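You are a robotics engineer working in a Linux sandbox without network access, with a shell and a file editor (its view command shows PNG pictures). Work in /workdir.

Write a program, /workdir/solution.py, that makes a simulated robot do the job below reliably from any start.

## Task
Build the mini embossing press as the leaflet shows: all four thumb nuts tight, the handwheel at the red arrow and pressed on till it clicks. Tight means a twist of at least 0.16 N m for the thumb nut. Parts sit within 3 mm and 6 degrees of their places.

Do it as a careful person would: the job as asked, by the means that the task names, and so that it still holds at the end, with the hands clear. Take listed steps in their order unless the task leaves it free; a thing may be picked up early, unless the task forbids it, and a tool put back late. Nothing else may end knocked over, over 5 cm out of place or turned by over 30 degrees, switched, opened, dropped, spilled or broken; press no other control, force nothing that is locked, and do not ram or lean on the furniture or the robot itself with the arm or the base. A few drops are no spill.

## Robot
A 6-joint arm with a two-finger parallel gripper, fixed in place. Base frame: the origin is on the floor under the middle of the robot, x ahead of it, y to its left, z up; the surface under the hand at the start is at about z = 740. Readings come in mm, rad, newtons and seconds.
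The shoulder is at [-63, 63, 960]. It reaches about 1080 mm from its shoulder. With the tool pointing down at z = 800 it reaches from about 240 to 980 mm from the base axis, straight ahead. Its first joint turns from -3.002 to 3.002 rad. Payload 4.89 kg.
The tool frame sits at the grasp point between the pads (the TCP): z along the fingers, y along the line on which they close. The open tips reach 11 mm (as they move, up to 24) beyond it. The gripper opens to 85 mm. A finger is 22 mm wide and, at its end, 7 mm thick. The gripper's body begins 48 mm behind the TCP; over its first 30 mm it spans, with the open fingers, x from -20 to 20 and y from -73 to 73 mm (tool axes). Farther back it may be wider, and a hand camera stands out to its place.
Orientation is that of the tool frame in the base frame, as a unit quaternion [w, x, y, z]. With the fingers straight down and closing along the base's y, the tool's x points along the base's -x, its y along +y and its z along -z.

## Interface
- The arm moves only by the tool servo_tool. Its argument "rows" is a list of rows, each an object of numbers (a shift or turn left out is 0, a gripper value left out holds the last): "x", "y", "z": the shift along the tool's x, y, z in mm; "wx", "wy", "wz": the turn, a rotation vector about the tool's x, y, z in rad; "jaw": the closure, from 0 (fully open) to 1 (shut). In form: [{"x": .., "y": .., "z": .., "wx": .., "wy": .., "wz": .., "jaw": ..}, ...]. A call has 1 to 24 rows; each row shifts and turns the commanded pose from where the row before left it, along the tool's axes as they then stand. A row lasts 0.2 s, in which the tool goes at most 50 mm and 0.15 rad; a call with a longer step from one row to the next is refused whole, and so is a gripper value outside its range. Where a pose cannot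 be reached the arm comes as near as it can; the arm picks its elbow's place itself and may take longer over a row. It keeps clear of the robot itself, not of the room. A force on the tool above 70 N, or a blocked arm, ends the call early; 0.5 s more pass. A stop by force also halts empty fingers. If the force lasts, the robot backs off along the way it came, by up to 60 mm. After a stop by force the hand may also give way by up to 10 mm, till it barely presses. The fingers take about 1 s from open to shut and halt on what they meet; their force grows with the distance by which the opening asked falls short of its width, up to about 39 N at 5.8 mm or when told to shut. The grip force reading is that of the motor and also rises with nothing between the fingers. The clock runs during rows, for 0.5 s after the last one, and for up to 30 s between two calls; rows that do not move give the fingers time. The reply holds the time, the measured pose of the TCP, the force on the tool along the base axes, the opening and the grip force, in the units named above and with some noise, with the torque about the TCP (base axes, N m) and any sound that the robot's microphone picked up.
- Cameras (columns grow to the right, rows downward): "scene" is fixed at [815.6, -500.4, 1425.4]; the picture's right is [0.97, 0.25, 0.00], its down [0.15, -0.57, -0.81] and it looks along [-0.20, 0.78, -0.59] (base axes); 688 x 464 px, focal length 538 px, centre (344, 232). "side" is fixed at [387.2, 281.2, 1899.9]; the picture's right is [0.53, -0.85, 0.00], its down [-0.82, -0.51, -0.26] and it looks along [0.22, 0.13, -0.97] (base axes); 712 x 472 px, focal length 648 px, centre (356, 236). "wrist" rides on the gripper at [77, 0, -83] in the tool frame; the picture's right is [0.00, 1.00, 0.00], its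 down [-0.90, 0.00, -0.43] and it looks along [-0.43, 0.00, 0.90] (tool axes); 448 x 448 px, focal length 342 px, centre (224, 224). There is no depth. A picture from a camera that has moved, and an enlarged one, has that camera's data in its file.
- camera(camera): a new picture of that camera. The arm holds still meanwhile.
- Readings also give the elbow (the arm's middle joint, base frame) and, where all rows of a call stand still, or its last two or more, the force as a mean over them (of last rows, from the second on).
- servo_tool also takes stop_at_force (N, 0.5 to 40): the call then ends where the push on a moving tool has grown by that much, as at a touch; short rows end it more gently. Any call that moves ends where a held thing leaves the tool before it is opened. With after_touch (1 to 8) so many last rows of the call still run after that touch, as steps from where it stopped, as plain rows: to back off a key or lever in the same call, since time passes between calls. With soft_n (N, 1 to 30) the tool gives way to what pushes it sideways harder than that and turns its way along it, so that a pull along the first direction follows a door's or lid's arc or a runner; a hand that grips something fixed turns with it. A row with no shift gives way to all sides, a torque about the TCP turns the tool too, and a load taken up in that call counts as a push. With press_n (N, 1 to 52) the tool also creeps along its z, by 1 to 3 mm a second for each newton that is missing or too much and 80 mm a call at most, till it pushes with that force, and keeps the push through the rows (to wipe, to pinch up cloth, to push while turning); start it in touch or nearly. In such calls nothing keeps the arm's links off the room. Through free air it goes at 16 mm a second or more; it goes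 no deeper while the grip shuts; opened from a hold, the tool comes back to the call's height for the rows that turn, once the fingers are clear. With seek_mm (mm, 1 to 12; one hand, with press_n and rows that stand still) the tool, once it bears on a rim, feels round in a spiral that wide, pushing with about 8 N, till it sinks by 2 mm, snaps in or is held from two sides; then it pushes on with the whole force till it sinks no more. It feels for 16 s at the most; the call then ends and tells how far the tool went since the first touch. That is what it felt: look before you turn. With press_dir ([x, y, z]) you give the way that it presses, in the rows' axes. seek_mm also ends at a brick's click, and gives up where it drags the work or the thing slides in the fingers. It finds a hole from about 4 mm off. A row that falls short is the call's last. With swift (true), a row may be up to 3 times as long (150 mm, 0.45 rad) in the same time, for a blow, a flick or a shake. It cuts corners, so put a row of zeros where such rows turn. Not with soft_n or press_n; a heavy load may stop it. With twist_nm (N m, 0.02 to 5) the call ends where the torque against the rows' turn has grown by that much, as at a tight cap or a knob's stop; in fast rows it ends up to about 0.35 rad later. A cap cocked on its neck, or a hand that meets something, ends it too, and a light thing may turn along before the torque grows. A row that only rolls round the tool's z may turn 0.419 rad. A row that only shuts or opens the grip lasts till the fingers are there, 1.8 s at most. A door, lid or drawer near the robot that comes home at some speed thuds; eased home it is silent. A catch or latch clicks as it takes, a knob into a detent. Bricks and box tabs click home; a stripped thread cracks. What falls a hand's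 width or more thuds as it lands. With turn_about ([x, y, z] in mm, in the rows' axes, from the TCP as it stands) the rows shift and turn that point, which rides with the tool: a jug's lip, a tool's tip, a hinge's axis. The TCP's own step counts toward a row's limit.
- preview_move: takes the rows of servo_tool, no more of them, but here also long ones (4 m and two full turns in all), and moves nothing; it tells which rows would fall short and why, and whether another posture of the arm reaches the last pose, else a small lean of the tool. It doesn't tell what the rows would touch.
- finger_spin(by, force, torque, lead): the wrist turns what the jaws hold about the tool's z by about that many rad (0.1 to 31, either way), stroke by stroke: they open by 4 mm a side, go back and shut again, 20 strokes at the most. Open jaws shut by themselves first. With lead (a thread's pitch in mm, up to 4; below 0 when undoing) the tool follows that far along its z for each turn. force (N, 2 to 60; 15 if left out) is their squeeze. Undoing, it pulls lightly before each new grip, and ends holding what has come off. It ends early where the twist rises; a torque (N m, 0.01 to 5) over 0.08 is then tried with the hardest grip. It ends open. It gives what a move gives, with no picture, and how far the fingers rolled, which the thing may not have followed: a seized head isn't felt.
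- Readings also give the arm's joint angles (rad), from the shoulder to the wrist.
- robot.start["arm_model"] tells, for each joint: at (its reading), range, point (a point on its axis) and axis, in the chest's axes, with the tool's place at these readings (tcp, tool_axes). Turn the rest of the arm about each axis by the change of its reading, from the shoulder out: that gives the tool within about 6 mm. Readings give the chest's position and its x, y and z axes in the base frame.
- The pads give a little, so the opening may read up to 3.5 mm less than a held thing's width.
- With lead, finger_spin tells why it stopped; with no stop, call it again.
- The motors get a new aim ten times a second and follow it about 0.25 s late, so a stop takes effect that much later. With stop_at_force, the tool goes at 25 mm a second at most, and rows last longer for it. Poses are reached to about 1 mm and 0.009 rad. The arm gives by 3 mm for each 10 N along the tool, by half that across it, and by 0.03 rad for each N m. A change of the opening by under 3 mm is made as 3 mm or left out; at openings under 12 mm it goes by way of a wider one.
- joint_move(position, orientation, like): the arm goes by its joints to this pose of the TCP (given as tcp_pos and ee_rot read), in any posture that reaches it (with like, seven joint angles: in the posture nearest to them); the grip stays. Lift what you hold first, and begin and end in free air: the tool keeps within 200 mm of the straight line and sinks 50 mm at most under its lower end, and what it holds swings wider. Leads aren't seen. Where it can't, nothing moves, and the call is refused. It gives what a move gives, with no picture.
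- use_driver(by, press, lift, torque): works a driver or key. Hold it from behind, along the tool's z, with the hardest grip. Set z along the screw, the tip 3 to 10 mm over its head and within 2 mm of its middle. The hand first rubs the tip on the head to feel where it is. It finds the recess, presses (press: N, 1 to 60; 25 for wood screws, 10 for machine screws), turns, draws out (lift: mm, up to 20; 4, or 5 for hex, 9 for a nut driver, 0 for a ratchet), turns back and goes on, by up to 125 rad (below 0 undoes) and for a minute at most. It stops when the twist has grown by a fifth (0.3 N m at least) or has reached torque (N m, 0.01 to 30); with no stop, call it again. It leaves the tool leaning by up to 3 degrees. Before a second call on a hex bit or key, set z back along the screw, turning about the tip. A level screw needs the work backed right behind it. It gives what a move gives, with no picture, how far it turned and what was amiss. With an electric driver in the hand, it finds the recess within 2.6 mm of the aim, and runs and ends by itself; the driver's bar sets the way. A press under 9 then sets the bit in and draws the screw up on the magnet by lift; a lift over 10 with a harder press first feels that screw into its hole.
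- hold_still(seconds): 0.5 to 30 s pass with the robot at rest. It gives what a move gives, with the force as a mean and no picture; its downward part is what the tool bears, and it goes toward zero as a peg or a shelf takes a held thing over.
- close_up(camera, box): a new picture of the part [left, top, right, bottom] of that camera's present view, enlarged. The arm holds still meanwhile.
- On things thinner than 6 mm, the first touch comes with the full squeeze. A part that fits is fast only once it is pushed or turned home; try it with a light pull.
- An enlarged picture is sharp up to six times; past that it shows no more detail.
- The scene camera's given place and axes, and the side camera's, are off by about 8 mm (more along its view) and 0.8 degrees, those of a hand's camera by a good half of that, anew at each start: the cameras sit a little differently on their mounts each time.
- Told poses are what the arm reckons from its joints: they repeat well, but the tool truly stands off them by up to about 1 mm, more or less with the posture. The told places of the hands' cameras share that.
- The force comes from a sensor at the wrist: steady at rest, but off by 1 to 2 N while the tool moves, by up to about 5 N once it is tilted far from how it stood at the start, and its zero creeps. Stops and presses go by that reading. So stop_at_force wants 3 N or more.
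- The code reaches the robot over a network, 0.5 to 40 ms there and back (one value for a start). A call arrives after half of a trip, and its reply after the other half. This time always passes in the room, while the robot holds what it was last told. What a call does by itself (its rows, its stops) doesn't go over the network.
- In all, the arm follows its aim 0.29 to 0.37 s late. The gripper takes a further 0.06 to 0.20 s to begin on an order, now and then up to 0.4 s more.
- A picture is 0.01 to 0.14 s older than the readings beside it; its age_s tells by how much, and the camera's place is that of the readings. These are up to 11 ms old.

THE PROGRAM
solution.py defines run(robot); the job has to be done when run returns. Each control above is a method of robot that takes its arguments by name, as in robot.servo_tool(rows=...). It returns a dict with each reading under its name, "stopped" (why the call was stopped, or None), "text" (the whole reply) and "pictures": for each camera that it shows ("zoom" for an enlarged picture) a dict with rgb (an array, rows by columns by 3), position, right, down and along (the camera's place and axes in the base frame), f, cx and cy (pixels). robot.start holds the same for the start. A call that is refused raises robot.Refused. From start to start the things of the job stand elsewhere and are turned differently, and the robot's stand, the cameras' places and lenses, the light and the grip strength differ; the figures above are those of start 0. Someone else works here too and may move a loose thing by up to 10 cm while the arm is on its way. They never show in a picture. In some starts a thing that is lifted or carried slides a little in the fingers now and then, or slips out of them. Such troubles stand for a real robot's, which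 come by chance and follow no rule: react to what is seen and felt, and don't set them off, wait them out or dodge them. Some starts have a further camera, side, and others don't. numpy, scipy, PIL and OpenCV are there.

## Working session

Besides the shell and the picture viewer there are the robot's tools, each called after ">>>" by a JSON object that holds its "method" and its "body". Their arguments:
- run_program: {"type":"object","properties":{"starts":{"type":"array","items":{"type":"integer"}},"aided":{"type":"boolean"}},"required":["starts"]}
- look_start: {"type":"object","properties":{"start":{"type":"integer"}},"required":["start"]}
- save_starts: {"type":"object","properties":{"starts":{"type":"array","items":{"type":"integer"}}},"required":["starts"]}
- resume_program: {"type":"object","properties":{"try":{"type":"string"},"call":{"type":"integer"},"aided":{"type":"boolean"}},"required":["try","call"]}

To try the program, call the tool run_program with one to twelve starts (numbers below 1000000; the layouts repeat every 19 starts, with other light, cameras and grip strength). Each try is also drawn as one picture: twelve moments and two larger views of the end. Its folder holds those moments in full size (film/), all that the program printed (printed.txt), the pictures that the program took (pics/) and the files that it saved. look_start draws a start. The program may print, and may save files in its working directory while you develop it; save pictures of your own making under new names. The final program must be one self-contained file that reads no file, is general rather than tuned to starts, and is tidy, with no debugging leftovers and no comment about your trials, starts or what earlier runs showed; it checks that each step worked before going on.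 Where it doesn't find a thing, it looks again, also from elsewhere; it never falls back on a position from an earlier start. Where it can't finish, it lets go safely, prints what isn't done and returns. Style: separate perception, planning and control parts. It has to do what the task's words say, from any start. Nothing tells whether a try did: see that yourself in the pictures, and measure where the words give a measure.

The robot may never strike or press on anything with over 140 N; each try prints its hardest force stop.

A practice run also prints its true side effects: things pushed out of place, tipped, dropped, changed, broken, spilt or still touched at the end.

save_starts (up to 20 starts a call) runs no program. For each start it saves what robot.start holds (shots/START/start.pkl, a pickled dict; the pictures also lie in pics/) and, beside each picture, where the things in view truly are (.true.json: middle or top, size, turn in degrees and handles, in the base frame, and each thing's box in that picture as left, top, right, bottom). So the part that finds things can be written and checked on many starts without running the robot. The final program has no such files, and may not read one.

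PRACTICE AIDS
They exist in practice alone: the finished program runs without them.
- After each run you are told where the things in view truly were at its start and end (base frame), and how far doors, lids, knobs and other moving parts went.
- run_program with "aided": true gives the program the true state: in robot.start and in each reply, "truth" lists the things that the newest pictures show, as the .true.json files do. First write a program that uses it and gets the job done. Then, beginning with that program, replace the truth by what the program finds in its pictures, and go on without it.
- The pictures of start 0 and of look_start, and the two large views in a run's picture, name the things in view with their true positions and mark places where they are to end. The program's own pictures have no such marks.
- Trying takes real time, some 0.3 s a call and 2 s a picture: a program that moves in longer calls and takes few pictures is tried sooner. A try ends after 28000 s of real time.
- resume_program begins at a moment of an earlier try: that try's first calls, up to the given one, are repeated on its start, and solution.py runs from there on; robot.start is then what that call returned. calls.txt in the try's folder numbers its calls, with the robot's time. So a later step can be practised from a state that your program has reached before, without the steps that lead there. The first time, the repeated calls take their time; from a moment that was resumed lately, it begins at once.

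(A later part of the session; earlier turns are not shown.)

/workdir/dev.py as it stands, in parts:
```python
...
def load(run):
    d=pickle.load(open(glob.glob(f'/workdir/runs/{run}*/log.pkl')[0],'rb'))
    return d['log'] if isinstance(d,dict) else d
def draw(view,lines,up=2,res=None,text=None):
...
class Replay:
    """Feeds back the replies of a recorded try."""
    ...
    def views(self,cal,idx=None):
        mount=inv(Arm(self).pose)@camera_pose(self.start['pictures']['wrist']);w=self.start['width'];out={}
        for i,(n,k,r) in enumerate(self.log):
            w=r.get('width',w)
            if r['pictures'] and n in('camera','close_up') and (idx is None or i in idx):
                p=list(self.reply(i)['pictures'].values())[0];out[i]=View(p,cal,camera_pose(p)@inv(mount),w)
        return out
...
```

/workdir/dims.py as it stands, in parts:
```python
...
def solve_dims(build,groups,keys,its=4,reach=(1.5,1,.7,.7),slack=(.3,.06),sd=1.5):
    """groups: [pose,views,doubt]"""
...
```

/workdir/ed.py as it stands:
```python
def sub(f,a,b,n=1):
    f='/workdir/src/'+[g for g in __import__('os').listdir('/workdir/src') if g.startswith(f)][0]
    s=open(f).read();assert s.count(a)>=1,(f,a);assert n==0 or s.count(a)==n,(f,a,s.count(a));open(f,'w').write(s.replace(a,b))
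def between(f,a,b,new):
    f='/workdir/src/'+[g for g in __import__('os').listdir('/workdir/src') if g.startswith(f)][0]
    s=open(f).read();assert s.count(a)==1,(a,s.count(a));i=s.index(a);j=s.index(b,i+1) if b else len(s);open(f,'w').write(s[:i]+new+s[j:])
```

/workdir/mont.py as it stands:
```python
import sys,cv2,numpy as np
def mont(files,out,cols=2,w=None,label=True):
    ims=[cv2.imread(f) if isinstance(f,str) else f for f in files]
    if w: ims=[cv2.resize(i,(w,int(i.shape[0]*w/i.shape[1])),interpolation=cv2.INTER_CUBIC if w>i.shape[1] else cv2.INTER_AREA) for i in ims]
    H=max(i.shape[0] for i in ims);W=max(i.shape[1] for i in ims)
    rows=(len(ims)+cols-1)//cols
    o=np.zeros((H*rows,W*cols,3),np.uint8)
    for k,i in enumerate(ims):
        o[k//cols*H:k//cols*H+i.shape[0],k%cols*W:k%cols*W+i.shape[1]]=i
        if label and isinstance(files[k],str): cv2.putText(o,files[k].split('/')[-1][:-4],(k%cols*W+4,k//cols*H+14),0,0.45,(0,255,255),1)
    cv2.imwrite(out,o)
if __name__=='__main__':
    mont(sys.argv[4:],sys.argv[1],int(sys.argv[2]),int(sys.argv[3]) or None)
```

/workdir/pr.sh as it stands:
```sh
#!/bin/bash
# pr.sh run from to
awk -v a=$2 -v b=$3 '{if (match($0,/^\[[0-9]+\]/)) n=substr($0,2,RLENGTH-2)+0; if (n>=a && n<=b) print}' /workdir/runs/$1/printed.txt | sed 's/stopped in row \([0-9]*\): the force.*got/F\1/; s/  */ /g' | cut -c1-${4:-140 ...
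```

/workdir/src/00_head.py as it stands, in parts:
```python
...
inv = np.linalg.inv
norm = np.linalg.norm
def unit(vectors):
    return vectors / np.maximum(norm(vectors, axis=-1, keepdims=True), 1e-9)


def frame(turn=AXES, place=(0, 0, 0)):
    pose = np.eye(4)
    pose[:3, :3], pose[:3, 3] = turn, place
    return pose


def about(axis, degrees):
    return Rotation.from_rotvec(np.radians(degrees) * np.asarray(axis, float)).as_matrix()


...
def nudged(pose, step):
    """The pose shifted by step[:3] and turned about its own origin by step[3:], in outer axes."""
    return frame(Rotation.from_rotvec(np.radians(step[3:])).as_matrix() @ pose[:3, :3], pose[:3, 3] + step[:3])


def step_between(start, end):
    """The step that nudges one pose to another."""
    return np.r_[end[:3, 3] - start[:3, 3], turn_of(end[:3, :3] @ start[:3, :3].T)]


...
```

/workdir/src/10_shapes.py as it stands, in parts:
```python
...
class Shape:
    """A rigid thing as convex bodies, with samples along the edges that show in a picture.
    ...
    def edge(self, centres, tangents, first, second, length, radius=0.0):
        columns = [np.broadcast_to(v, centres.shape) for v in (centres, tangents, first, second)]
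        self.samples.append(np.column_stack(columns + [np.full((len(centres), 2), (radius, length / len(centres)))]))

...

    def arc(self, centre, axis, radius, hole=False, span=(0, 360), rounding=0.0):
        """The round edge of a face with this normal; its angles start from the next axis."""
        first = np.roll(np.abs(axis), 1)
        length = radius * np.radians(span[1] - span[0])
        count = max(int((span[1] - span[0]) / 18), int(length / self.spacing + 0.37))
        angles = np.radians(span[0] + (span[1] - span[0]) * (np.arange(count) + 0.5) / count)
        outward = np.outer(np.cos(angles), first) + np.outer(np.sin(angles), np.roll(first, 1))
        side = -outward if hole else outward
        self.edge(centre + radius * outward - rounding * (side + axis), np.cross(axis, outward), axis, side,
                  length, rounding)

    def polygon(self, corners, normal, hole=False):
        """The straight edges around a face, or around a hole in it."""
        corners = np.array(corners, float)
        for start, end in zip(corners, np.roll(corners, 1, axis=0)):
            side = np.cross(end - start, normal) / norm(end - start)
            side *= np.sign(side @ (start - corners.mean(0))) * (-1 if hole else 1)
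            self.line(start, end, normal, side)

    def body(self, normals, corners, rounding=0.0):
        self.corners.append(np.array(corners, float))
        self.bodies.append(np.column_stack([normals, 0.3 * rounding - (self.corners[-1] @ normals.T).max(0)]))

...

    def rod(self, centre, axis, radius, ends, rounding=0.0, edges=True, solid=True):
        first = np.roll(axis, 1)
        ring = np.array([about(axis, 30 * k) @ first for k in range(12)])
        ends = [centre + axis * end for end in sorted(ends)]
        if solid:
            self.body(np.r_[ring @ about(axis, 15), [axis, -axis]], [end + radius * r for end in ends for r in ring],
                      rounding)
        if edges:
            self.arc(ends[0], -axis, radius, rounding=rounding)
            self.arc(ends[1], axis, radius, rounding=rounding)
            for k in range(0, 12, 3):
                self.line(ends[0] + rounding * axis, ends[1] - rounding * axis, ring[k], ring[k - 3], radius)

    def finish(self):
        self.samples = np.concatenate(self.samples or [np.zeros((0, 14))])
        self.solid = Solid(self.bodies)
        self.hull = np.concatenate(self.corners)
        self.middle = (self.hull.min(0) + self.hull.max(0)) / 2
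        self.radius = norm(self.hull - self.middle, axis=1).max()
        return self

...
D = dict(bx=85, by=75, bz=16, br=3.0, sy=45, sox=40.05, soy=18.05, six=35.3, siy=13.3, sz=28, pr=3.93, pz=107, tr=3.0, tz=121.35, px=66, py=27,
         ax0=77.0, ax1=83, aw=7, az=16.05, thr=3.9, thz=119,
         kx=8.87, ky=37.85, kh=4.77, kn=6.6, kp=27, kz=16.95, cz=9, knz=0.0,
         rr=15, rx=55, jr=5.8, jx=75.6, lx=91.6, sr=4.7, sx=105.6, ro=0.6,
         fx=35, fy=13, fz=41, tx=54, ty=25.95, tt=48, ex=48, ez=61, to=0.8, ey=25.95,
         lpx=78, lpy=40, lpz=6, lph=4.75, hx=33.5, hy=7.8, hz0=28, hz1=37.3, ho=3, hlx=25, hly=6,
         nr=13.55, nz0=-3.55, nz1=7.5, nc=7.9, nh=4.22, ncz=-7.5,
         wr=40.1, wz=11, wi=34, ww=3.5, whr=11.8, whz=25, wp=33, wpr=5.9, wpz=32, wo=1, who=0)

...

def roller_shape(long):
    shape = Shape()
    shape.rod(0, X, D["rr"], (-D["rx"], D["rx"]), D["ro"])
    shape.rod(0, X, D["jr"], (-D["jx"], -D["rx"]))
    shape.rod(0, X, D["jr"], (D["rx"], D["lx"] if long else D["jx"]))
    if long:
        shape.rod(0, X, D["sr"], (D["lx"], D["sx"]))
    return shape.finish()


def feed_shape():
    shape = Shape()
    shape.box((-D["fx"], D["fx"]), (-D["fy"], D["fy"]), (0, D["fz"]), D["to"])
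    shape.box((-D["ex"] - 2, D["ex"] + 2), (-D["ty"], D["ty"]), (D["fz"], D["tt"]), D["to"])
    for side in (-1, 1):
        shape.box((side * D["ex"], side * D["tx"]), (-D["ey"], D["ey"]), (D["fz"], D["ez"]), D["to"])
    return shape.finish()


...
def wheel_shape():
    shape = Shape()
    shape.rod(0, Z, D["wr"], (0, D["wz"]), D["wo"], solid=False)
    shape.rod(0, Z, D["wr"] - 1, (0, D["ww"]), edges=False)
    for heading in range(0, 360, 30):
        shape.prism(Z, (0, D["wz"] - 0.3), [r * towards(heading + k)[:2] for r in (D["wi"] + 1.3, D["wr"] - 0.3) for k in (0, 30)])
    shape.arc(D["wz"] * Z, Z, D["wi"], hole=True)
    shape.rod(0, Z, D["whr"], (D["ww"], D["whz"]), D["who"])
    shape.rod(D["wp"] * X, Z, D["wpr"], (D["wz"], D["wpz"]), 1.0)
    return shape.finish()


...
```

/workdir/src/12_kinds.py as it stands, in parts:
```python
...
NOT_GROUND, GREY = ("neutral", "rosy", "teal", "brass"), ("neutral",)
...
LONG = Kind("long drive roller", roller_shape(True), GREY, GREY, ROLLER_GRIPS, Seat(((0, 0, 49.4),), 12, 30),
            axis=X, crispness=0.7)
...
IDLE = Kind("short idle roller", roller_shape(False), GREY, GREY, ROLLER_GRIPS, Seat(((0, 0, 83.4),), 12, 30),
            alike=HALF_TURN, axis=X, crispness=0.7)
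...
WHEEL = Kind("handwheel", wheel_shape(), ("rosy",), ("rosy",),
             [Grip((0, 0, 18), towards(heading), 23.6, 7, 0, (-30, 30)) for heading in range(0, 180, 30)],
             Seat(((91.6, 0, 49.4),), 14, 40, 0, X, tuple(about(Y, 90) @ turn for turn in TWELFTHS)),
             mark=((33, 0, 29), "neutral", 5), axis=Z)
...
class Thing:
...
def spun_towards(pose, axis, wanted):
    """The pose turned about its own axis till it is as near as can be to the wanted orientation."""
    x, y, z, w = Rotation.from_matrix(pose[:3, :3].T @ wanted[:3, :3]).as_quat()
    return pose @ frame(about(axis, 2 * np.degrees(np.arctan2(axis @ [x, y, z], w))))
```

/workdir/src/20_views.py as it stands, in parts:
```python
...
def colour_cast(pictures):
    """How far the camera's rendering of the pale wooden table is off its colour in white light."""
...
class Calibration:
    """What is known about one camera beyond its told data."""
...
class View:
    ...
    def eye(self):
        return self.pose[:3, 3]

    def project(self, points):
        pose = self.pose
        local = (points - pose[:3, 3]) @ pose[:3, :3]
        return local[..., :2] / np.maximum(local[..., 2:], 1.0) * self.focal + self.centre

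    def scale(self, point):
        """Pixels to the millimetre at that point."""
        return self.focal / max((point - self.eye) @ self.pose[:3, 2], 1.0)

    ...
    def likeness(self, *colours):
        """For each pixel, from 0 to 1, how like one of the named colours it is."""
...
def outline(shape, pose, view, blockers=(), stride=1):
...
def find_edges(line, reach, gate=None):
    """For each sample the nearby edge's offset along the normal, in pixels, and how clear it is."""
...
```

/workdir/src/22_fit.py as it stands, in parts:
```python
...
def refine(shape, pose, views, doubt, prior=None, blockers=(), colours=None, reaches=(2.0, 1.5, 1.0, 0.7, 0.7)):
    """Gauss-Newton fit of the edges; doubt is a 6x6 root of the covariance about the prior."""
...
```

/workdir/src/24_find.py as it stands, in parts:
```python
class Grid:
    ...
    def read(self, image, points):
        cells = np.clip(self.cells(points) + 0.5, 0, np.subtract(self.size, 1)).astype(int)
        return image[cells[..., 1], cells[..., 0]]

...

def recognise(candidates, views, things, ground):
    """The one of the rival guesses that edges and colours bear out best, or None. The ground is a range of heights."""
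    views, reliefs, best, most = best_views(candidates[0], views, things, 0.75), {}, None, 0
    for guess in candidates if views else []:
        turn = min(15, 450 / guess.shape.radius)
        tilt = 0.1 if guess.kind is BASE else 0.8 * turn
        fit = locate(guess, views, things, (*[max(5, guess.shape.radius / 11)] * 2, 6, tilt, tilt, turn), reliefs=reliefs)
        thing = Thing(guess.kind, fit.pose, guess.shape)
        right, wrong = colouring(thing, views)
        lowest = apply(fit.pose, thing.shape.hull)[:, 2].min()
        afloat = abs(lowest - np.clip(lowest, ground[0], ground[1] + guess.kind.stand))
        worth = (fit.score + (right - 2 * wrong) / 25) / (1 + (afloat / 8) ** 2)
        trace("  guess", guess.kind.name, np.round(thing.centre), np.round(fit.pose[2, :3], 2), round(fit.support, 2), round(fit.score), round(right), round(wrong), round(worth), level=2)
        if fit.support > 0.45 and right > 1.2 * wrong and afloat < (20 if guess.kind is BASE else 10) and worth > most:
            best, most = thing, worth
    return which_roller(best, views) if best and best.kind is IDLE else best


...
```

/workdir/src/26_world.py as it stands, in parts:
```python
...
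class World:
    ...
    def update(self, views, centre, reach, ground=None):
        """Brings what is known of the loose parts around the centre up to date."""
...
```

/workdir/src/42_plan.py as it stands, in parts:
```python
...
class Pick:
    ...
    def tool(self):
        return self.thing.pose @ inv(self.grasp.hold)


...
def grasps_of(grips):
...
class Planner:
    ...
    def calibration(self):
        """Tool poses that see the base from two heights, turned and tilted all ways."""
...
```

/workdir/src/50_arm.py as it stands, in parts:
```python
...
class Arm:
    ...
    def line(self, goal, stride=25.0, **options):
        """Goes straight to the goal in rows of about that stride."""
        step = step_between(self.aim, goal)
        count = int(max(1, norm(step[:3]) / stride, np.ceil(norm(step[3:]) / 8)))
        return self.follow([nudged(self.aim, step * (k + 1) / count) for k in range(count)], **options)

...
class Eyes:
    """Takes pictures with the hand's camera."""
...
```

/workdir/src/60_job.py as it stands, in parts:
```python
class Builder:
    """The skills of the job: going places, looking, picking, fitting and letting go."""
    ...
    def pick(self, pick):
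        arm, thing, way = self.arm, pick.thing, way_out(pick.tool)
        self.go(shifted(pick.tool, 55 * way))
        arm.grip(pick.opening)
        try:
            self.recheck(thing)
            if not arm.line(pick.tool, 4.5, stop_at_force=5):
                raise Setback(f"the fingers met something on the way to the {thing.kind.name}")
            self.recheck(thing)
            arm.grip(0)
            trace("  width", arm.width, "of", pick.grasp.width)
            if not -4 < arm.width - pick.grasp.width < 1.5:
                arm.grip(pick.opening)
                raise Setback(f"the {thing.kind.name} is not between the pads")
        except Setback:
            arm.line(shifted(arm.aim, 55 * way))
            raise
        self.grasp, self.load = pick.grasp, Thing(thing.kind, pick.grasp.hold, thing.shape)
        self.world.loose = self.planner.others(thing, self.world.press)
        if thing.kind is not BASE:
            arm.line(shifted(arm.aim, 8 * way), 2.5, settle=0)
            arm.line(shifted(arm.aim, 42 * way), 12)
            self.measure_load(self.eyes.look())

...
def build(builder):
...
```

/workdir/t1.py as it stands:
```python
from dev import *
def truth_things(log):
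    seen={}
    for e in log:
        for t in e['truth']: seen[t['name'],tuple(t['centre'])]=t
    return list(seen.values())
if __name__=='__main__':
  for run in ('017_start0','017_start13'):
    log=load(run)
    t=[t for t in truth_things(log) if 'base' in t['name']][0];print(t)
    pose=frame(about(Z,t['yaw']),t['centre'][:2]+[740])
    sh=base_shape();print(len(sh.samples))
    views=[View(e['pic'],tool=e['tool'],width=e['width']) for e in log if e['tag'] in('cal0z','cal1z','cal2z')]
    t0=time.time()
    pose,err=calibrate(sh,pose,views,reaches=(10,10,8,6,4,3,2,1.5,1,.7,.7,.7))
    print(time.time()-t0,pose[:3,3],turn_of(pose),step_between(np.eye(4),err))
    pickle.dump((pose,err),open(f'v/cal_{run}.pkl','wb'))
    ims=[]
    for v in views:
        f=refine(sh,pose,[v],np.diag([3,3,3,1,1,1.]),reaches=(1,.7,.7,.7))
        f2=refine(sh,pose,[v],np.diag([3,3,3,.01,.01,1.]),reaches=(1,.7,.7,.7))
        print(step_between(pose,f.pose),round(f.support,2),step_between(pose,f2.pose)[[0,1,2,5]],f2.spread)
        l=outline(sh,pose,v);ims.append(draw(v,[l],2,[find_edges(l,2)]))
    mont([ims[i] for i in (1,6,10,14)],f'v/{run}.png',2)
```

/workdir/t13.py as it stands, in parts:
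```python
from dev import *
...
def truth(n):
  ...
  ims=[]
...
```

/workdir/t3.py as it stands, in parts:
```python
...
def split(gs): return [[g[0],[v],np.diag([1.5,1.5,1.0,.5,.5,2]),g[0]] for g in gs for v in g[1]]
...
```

```bash
cd /workdir && ./pr.sh 020_start2 203 233; ./pr.sh 020_start2 571 600; cat dims.py | head -60; python - <<'E'
from dev import *
r=Replay('020_start2');cal=Calibration(nudged(frame(),np.array([-0.04,-5.84,-4.16,0.21,0.36,-0.01])))
vs=r.views(cal,range(0,600));cal.cast=colour_cast([{'rgb':v.rgb} for v in list(vs.values())[:11]]);print(cal.cast,[i for i in vs if 200<i<233 or i>540])
E
```

```text
[203] long drive roller [774. -24. 762.] [-0. 0. 1.] tilt 0 w 30 42 cost 1.2 fit [ 0. 0. 49.]
[206] recheck [-0.8 0.6 -0.8 0.7 0.4 -0. ] 0.61
[208] recheck [-0. -0.5 -0.8 0.6 1.4 -0.2] 0.52
[209] width 29.9 of 30
[212] hold [ 1.99 0.26 -0.78 0. 1.46 -0.03] 0.75
[216] hold [ 0.35 0.16 -0.46 -0. 0.31 -0.02] 0.74
[216] base [ 0.01 -0.01 0.03 0. 0.03 0.03] 0.86
[218] hold [-0.16 -0.02 0.2 0. -0.13 0.01] 0.79
[218] base [ 0.06 0.06 -0.15 0.01 0.03 -0.04] 0.82
[224] stop: F16 [759.4 349.6 805. ] [ 0.3 -0.5 -1.1] 29.6
[224] slide 0 short 1.3 force [ 0.3 -0.4 1.2] off [-0.04 -0.28 1.27 -0.63 0.18 -0.41] []
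[228] sits [ 1.1 0.1 2.3 -0. -0. -0.3] 1.01
[233] sits [-0.4 -0.2 1. 0. 0. -0.5] 0.93
[233] == long drive roller done at 369.4
[571] short idle roller [306. 667. 761.] [ 0. -0. 1.] tilt 0 w 30 48 cost 0.9 fit [ 0. 0. 83.]
[574] recheck [-0.5 -0.5 -0.6 0.3 -0.4 -0.2] 0.47
[576] recheck [-0.5 1.2 -1.2 0.2 -0.7 2.3] 0.41
[577] width 29.2 of 30
[580] hold [-2.64 0.56 16.6 -0. -9.94 0.66] 0.47
[584] hold [ 0.51 -0.46 -2.94 0.11 3.87 -0.91] 0.49
[584] base [ 0.22 -0.31 -0.33 0. -0.01 -0.06] 0.81
[586] hold [-0.7 0.04 -1.82 0. 3.15 0.11] 0.58
[586] base [-0.19 0.11 0.03 0. 0.01 -0. ] 0.85
[588] hold [ 1.75 0.22 -4.18 -0. 3.92 0.24] 0.79
[588] base [ 0.02 0.04 -0.11 0.02 0. 0.02] 0.83
[590] hold [ 0.78 0.03 -0.67 0. 0.16 0.03] 0.86
[590] base [ 0.1 -0.08 0.3 0.02 0.03 0.03] 0.78
[596] stop: F17 [751.4 348.5 846.9] [0.7 0.7 3.6] 29.2
[596] slide 0 short 1.2 force [0.4 0.1 5.6] off [ 0.13 0.43 1.16 -0.29 0.49 -0.3 ] []
[600] sits [ 0.2 -0.1 1.5 0. 0.7 -0.2] 1.02
[600] == short idle roller done at 923.6
from dev import *
from t1 import truth_things
def solve_dims(build,groups,keys,its=4,reach=(1.5,1,.7,.7),slack=(.3,.06),sd=1.5):
    """groups: [pose,views,doubt]"""
    D0=dict(D)
    for rc in reach:
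        sh=build();ds=[]
        for k in keys:
            for h in (1e-3,-1e-3):
                D[k]+=h;s2=build();D[k]-=h
                if s2.samples.shape==sh.samples.shape: break
            ds.append((s2.samples-sh.samples)/h)
        n=len(keys);H=np.eye(n)/sd**2;b=np.array([D0[k]-D[k] for k in keys])/sd**2;sups=[]
        for g in groups:
            f=refine(sh,g[0],g[1],g[2],prior=g[3] if len(g)>3 else None,reaches=(rc,rc));g[0]=pose=f.pose;sups.append(f.support)
            Hg=np.zeros((n+6,n+6));bg=np.zeros(n+6)
            for v in g[1]:
                l=outline(sh,pose,v)
                if len(l.points)<5: continue
                sc=np.median(norm(l.gains,axis=1));r=max(rc*sc,1.5);off,cl=find_edges(l,r);noise=np.hypot(.45,.2*sc)
                w=l.weights/3*cl/(1+(off/max(noise,.45*r))**2)**2/noise**2
                S=sh.samples[l.index];dirs=(apply(inv(pose),l.points)-S[:,:3])/np.maximum(S[:,12:13],1e-9)*(S[:,12:13]>0)
                Jd=np.column_stack([((d[l.index,:3]+d[l.index,12:13]*dirs)@pose[:3,:3].T*l.gains).sum(1) for d in ds])
                Jp=l.slopes(pose[:3,3]);J=np.column_stack([Jd,Jp,Jp]);Hv=J.T@(J*w[:,None]);bv=J.T@(w*off)
                Hv[-6:,-6:]+=np.diag(np.repeat(slack,3)**-2.);K=Hv[:-6,-6:]@inv(Hv[-6:,-6:])
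                Hg+=Hv[:-6,:-6]-K@Hv[-6:,:-6];bg+=bv[:-6]-K@bv[-6:]
            Hg[-6:,-6:]+=inv(g[2]@g[2].T);K=Hg[:-6,-6:]@inv(Hg[-6:,-6:])
            H+=Hg[:-6,:-6]-K@Hg[-6:,:-6];b+=bg[:-6]-K@bg[-6:]
        C=inv(H);x=C@b
        for k,d in zip(keys,x): D[k]+=d
    print('support',np.array(sups));print(', '.join(f'{k}={D[k]:.2f}({s:.2f})' for k,s in zip(keys,np.sqrt(np.diag(C)))))
    return build()
if __name__=='__main__':
    groups=[]
    for run in ('017_start0','017_start13'):
        log=load(run);pose,err=pickle.load(open(f'v/cal_{run}.pkl','rb'))
        groups.append([pose,[View(e['pic'],err,tool=e['tool'],width=e['width']) for e in log if e['tag'] in('cal0z','cal1z','cal2z')],np.diag([3,3,3,.1,.1,1])])
    keys='bx by bz br sy sox soy six siy sz pr tr tz thz ax0 ax1 aw az'.split()
    sh=solve_dims(base_shape,groups,keys)
    for g,run in zip(groups,('017_start0','017_start13')):
        pose,err=calibrate(sh,g[0],g[1]);print(pose[:3,3],turn_of(pose),step_between(np.eye(4),err));g[0]=pose
    sh=solve_dims(base_shape,groups,keys)
    for g,run in zip(groups,('017_start0','017_start13')):
        pose,err=calibrate(sh,g[0],g[1]);print(pose[:3,3],turn_of(pose),step_between(np.eye(4),err));g[0]=pose
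        pickle.dump((pose,err),open(f'v/cal_{run}.pkl','wb'))
        print(np.array([step_between(pose,refine(sh,pose,[v],np.diag([3,3,3,1,1,1.]),reaches=(1,.7,.7,.7)).pose) for v in g[1]]))
[-0.02  0.06] [202, 205, 207, 211, 215, 217, 227, 230, 232, 541, 543, 546, 548, 552, 556, 560, 568, 570, 573, 575, 579, 583, 585, 587, 589, 599]
```

```bash
cd /workdir && cat >> dev.py <<'E'
def over(v,thing,up=2,blockers=(),text=None,crop=None):
    l=outline(thing.shape,thing.pose,v,blockers);sc=np.median(norm(l.gains,axis=1)) if len(l.points) else 1
    res=find_edges(l,max(1.5,.7*sc),v.likeness(*thing.kind.colours)) if len(l.points) else None
    if res is not None: res=(res[0]/(1.5*np.hypot(.45,.2*sc)),res[1])
    im=draw(v,[l],up,[res] if res is not None else None)
    if crop:
        c=(v.project(thing.centre)*up).astype(int);h=int(crop*v.scale(thing.centre)*up);c=np.clip(c,0,im.shape[0]);im=np.pad(im,((h,h),(h,h),(0,0)))[c[1]:c[1]+2*h,c[0]:c[0]+2*h].copy()
    if text: cv2.putText(im,text,(4,20),0,0.7,(0,255,255),2)
    return im
E
python - <<'E'
from dev import *
r=Replay('020_start2');cal=Calibration(nudged(frame(),np.array([-0.04,-5.84,-4.16,0.21,0.36,-0.01])),(-.02,.06))
vs=r.views(cal,[211,215,552,556,579,589]);ims=[]
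for i,v in vs.items():
    kind=LONG if i<300 else IDLE
    for g in grasps_of(kind.grips[:1]):
        t=Thing(kind,v.tool@g.hold);f=refine(kind.shape,t.pose,[v],np.kron(np.eye(2),v.tool[:3,:3])*[2,.5,2,1,1,.5],colours=GREY,reaches=(3,3,2,1.5,1,.7))
        print(i,step_between(g.hold,inv(v.tool)@f.pose),round(f.support,2))
        if kind is IDLE or f.support>.45: break
    t.pose=f.pose;ims.append(over(v,t,2)[:,200:700])
mont(ims,'v/a.png',6,330)
cv2.imwrite('v/a.png',np.hstack(ims[:1]+ims[2:5]))
E
```

```text
211 [ 1.97  0.26 -0.77  0.17  1.38  0.01] 0.54
215 [ 2.27  0.38 -1.13 -0.25  1.65 -0.04] 0.49
552 [-0.25  0.38  0.48 -0.08 -0.12  0.21] 0.37
556 [ 1.15  0.37 -1.3  -0.11  1.    0.06] 0.46
579 [-1.67  0.25  8.05 -0.08 -0.51  0.06] 0.25
589 [-0.65  0.34  6.37 -0.22  0.27  0.08] 0.43
```

View /workdir/v/a.png

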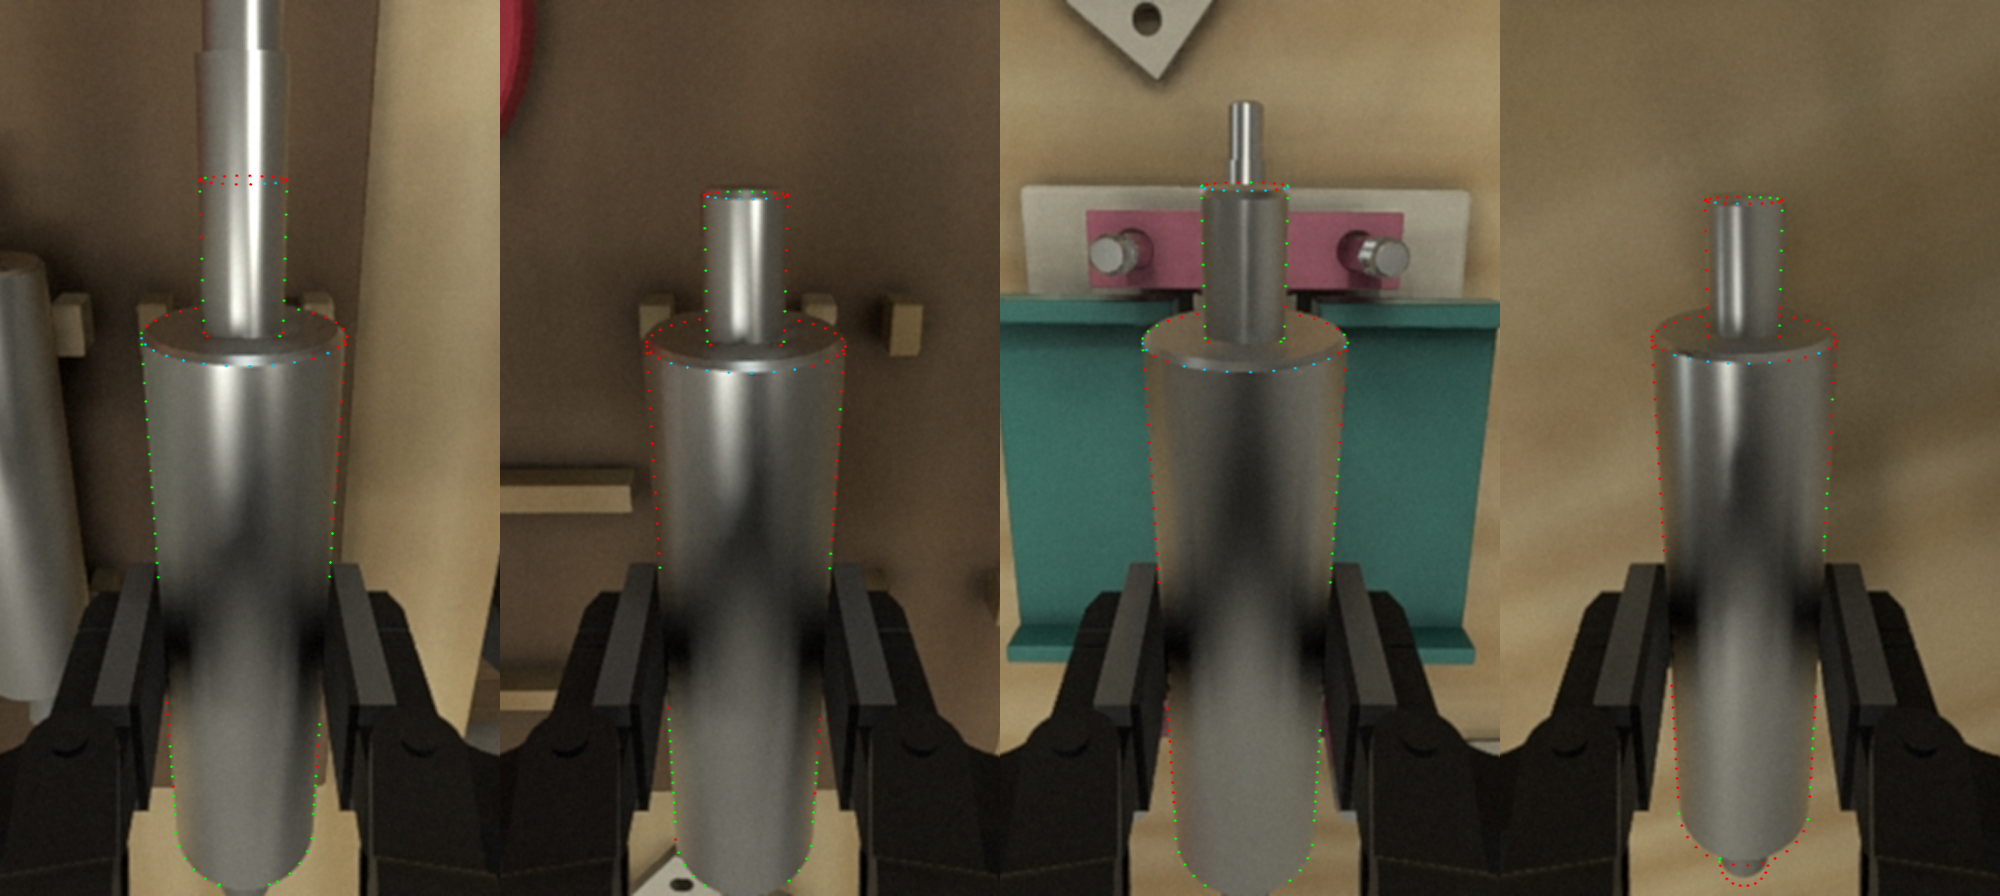

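```bash
cd /workdir && python - <<'E'
from t13 import *
for t in truth(2): print(t['name'],t.get('size'),end='; ')
import glob,json
for n in range(19):
    for t in truth(n):
        if 'wheel' in t['name']: print(n,t)
E
cat > t15.py <<'E'
# replay a try and keep all fits made by locate
from dev import *
import dev
fits=[];_loc=dev.locate
def loc(thing,views,things,doubt,axes=AXES,reliefs=None):
    f=_loc(thing,views,things,doubt,axes,reliefs)
    fits.append((R.i,sys._getframe(1).f_code.co_name,thing.kind.name,f.pose,f.support,[IDX[id(v)] for v in views]));return f
IDX={};_view=dev.Eyes.view
def view(self,p):
    v=_view(self,p);IDX[id(v)]=R.i-1;KEEP.append(v);return v
KEEP=[];dev.locate=loc;dev.Eyes.view=view
dev.TRACE=0;R=Replay(sys.argv[1]);b=Builder(R);R.owner=b
try: build(b)
except (End,Setback) as e: print('over',e,R.i)
pickle.dump(dict(fits=fits,cal=(b.eyes.calibration.error,b.eyes.calibration.cast)),open(f'v/fits_{sys.argv[1]}.pkl','wb'));print(len(fits),R.i)
E
time python t15.py 020_start2
```

```text
press base [170.0, 150.0, 121.0]; foot bearing [18.0, 76.0, 34.0]; foot bearing [18.0, 76.0, 34.0]; double bearing [18.0, 76.0, 34.0]; double bearing [18.0, 76.0, 34.0]; bearing cap [18.0, 76.0, 18.0]; bearing cap [18.0, 76.0, 18.0]; long drive roller [30.0, 30.0, 182.0]; short idle roller [30.0, 30.0, 152.0]; feed table [108.0, 52.0, 61.0]; feed table [108.0, 52.0, 61.0]; handle plate [156.0, 80.0, 37.0]; thumb nut [27.0, 27.0, 15.0]; thumb nut [27.0, 27.0, 15.0]; thumb nut [27.0, 27.0, 15.0]; thumb nut [27.0, 27.0, 15.0]; Setback: the double bearing does not go on.
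Setback: the short idle roller is not seen in the fingers.
506 858
real	1m16.677s
user	1m16.782s
sys	0m2.222s
```

```bash
cd /workdir && cat > t16.py <<'E'
from dev import *
src=open('dims.py').read();exec(src[src.index('def solve_dims'):src.index("if __name__")])
d=pickle.load(open('v/fits_020_start2.pkl','rb'));cal=Calibration(*d['cal']);r=Replay('020_start2')
def groups(kind,callers,least=.5):
    out=[]
    for i,fn,name,pose,sup,idx in d['fits']:
        if name==kind.name and fn in callers and sup>least:
            vs=list(r.views(cal,idx).values());out.append([pose,vs,np.diag([3,3,3,3,3,3.]),pose,i])
    return out
if __name__=='__main__':
    D.update(jx=76,sx=106,lx=92,ro=1.0,jr=6,sr=5)
    g=groups(IDLE,['measure_load'],.6);print([x[4] for x in g])
    sh=solve_dims(lambda:roller_shape(False),g,['rx','jr','ro'])
    ims=[over(x[1][0],Thing(IDLE,x[0],sh),3)[200:900,450:900] for x in g[-1:]]
    for x in g: print(step_between(grasps_of(IDLE.grips[:1])[0].hold,spun_towards(inv(x[1][0].tool)@x[0],X,grasps_of(IDLE.grips[:1])[0].hold)),(inv(x[1][0].tool)@x[0])[:3,0])
    g=groups(LONG,['measure_load'],.6);print([x[4] for x in g])
    sh=solve_dims(lambda:roller_shape(True),g,['rx','jr','ro'])
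    ims+=[over(x[1][0],Thing(LONG,x[0],sh),3)[200:900,450:900] for x in g[-1:]]
    g=groups(WHEEL,['measure_load','recheck','sits','recognise'],.6);print([x[4] for x in g])
    sh=solve_dims(wheel_shape,g,'wz wi whr whz wp wpr wpz wo'.split())
    ims+=[cv2.resize(over(x[1][0],Thing(WHEEL,x[0],sh),3,crop=50),(700,700)) for x in g[-2:-1]]
    cv2.imwrite('v/a.png',np.hstack(ims))
E
python t16.py
```

```text
[588, 590]
support [0.84 0.83]
rx=55.48(0.17), jr=5.78(0.06), ro=1.05(0.37)
[-0.39  0.41  7.18  0.    1.12  0.16] [-1.   -0.    0.02]
[-0.31  0.4   7.16  0.    1.06  0.15] [-1.   -0.    0.02]
[212, 216, 218]
support [0.76 0.75 0.8 ]
rx=55.67(0.19), jr=5.94(0.04), ro=1.93(0.29)
[47, 834, 837, 839, 843, 846, 848, 858]
support [0.71 0.76 0.87 0.87 0.85 0.76 0.79 0.87]
wz=11.04(0.22), wi=33.87(0.04), whr=12.02(0.03), whz=25.21(0.23), wp=32.97(0.08), wpr=5.99(0.04), wpz=31.65(0.34), wo=1.32(0.22)
```

View /workdir/v/a.png

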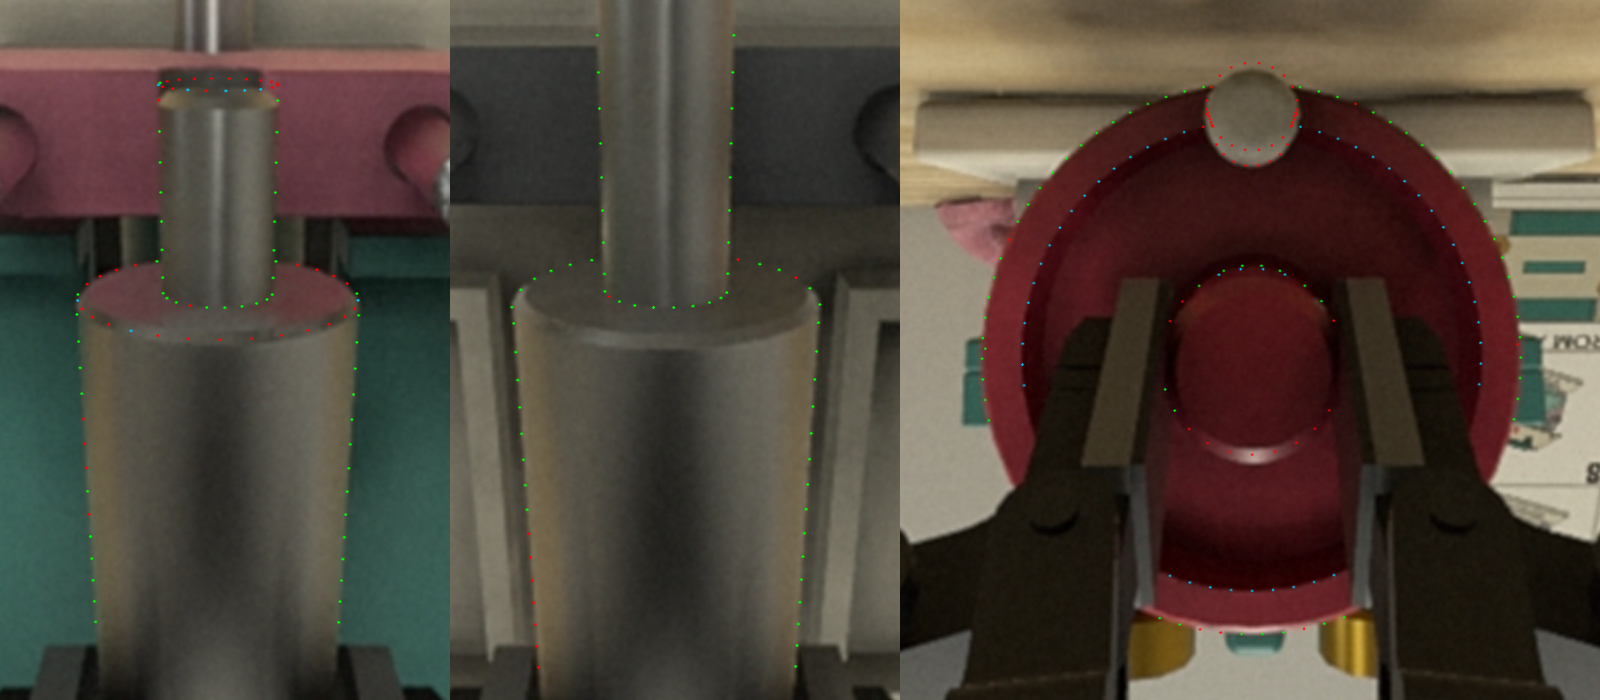

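```bash
cd /workdir && python - <<'E'
from ed import *
between('10','    def arc(self','    def polygon','''    def arc(self, centre, axis, radius, hole=False, span=(0, 360), bevel=0.0):
        """The round edge of a face with this normal; its angles start from the next axis."""
        first = np.roll(np.abs(axis), 1)
        length = radius * np.radians(span[1] - span[0])
        count = max(int((span[1] - span[0]) / 18), int(length / self.spacing + 0.37))
        angles = np.radians(span[0] + (span[1] - span[0]) * (np.arange(count) + 0.5) / count)
        outward = np.outer(np.cos(angles), first) + np.outer(np.sin(angles), np.roll(first, 1))
        points, tangents, side = centre + radius * outward, np.cross(axis, outward), -outward if hole else outward
        if bevel:
            self.edge(points - bevel * side, tangents, axis, unit(axis + side), length, 0.3)
            self.edge(points - bevel * axis, tangents, unit(axis + side), side, length, 0.3)
        else:
            self.edge(points, tangents, axis, side, length)

''')
sub('10','''            self.edge(points - bevel * side, tangents, axis, unit(axis + side), length, 0.3)
            self.edge(points - bevel * axis, tangents, unit(axis + side), side, length, 0.3)
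''','''            points = points - 0.3 * unit(axis + side)
            self.edge(points - bevel * side, tangents, axis, unit(axis + side), length, 0.3)
            self.edge(points - bevel * axis, tangents, unit(axis + side), side, length, 0.3)
''')
between('10','    def rod(self','    def finish','''    def rod(self, centre, axis, radius, ends, bevels=(0, 0), edges=True, solid=True):
        ring = np.array([about(axis, 30 * k) @ np.roll(axis, 1) for k in range(12)])
        start, end = (centre + axis * end for end in ends)
        if solid:
            self.body(np.r_[ring @ about(axis, 15), [axis, -axis]], np.r_[start + radius * ring, end + radius * ring],
                      1.5 * max(bevels))
        if edges:
            self.arc(start, -axis, radius, bevel=bevels[0])
            self.arc(end, axis, radius, bevel=bevels[1])
            for k in range(0, 12, 3):
                self.line(start + bevels[0] * axis, end - bevels[1] * axis, ring[k], ring[k - 3], radius)

''')
between('10','def roller_shape','def feed_shape','''def roller_shape(long):
    shape = Shape()
    shape.rod(0, X, D["rr"], (-D["rx"], D["rx"]), (D["ro"], D["ro"]))
    shape.rod(0, X, D["jr"], (-D["jx"], -D["rx"]), (1, 0))
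    shape.rod(0, X, D["jr"], (D["rx"], D["lx"] if long else D["jx"]), (0, 0 if long else 1))
    if long:
        shape.rod(0, X, D["sr"], (D["lx"], D["sx"]), (0, 1))
    return shape.finish()


''')
sub('10','(0, D["wz"]), D["wo"], solid=False)','(0, D["wz"]), (D["wo"], D["wo"]), solid=False)')
sub('10','(D["ww"], D["whz"]), D["who"])','(D["ww"], D["whz"]), (0, D["who"]))')
sub('10','(D["wz"], D["wpz"]), 1.0)','(D["wz"], D["wpz"]), (0, D["wpo"]))')
sub('10','rr=15, rx=55, jr=5.8, jx=75.6, lx=91.6, sr=4.7, sx=105.6, ro=0.6,','rr=15, rx=55.5, jr=5.9, jx=76, lx=92, sr=4.9, sx=106, ro=1.0,')
sub('10','wr=40.1, wz=11, wi=34, ww=3.5, whr=11.8, whz=25, wp=33, wpr=5.9, wpz=32, wo=1, who=0)','wr=40.0, wz=12, wi=34, ww=4, whr=12, whz=26, wp=33, wpr=6, wpz=32, wo=1, who=2, wpo=1)')
E
sed -i "s/D.update(jx=76,sx=106,lx=92,ro=1.0,jr=6,sr=5)/pass/; s/'wz wi whr whz wp wpr wpz wo'/'wz wi whr whz wp wpr wpz wo who wpo'/" t16.py; python t16.py
```

```text
[588, 590]
support [0.86 0.83]
rx=55.58(0.13), jr=5.95(0.06), ro=0.89(0.12)
[-0.52  0.41  7.46  0.    0.79  0.15] [-1.   -0.    0.01]
[-0.52  0.4   7.44  0.    0.81  0.16] [-1.   -0.    0.01]
[212, 216, 218]
support [0.74 0.73 0.78]
rx=55.22(0.15), jr=5.98(0.04), ro=0.94(0.10)
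[47, 834, 837, 839, 843, 846, 848, 858]
support [0.71 0.72 0.84 0.85 0.82 0.83 0.84 0.84]
wz=9.87(0.19), wi=34.05(0.03), whr=11.99(0.03), whz=26.31(0.25), wp=33.18(0.07), wpr=5.92(0.04), wpz=30.22(0.32), wo=0.02(0.05), who=1.78(0.06), wpo=0.02(0.10)
```

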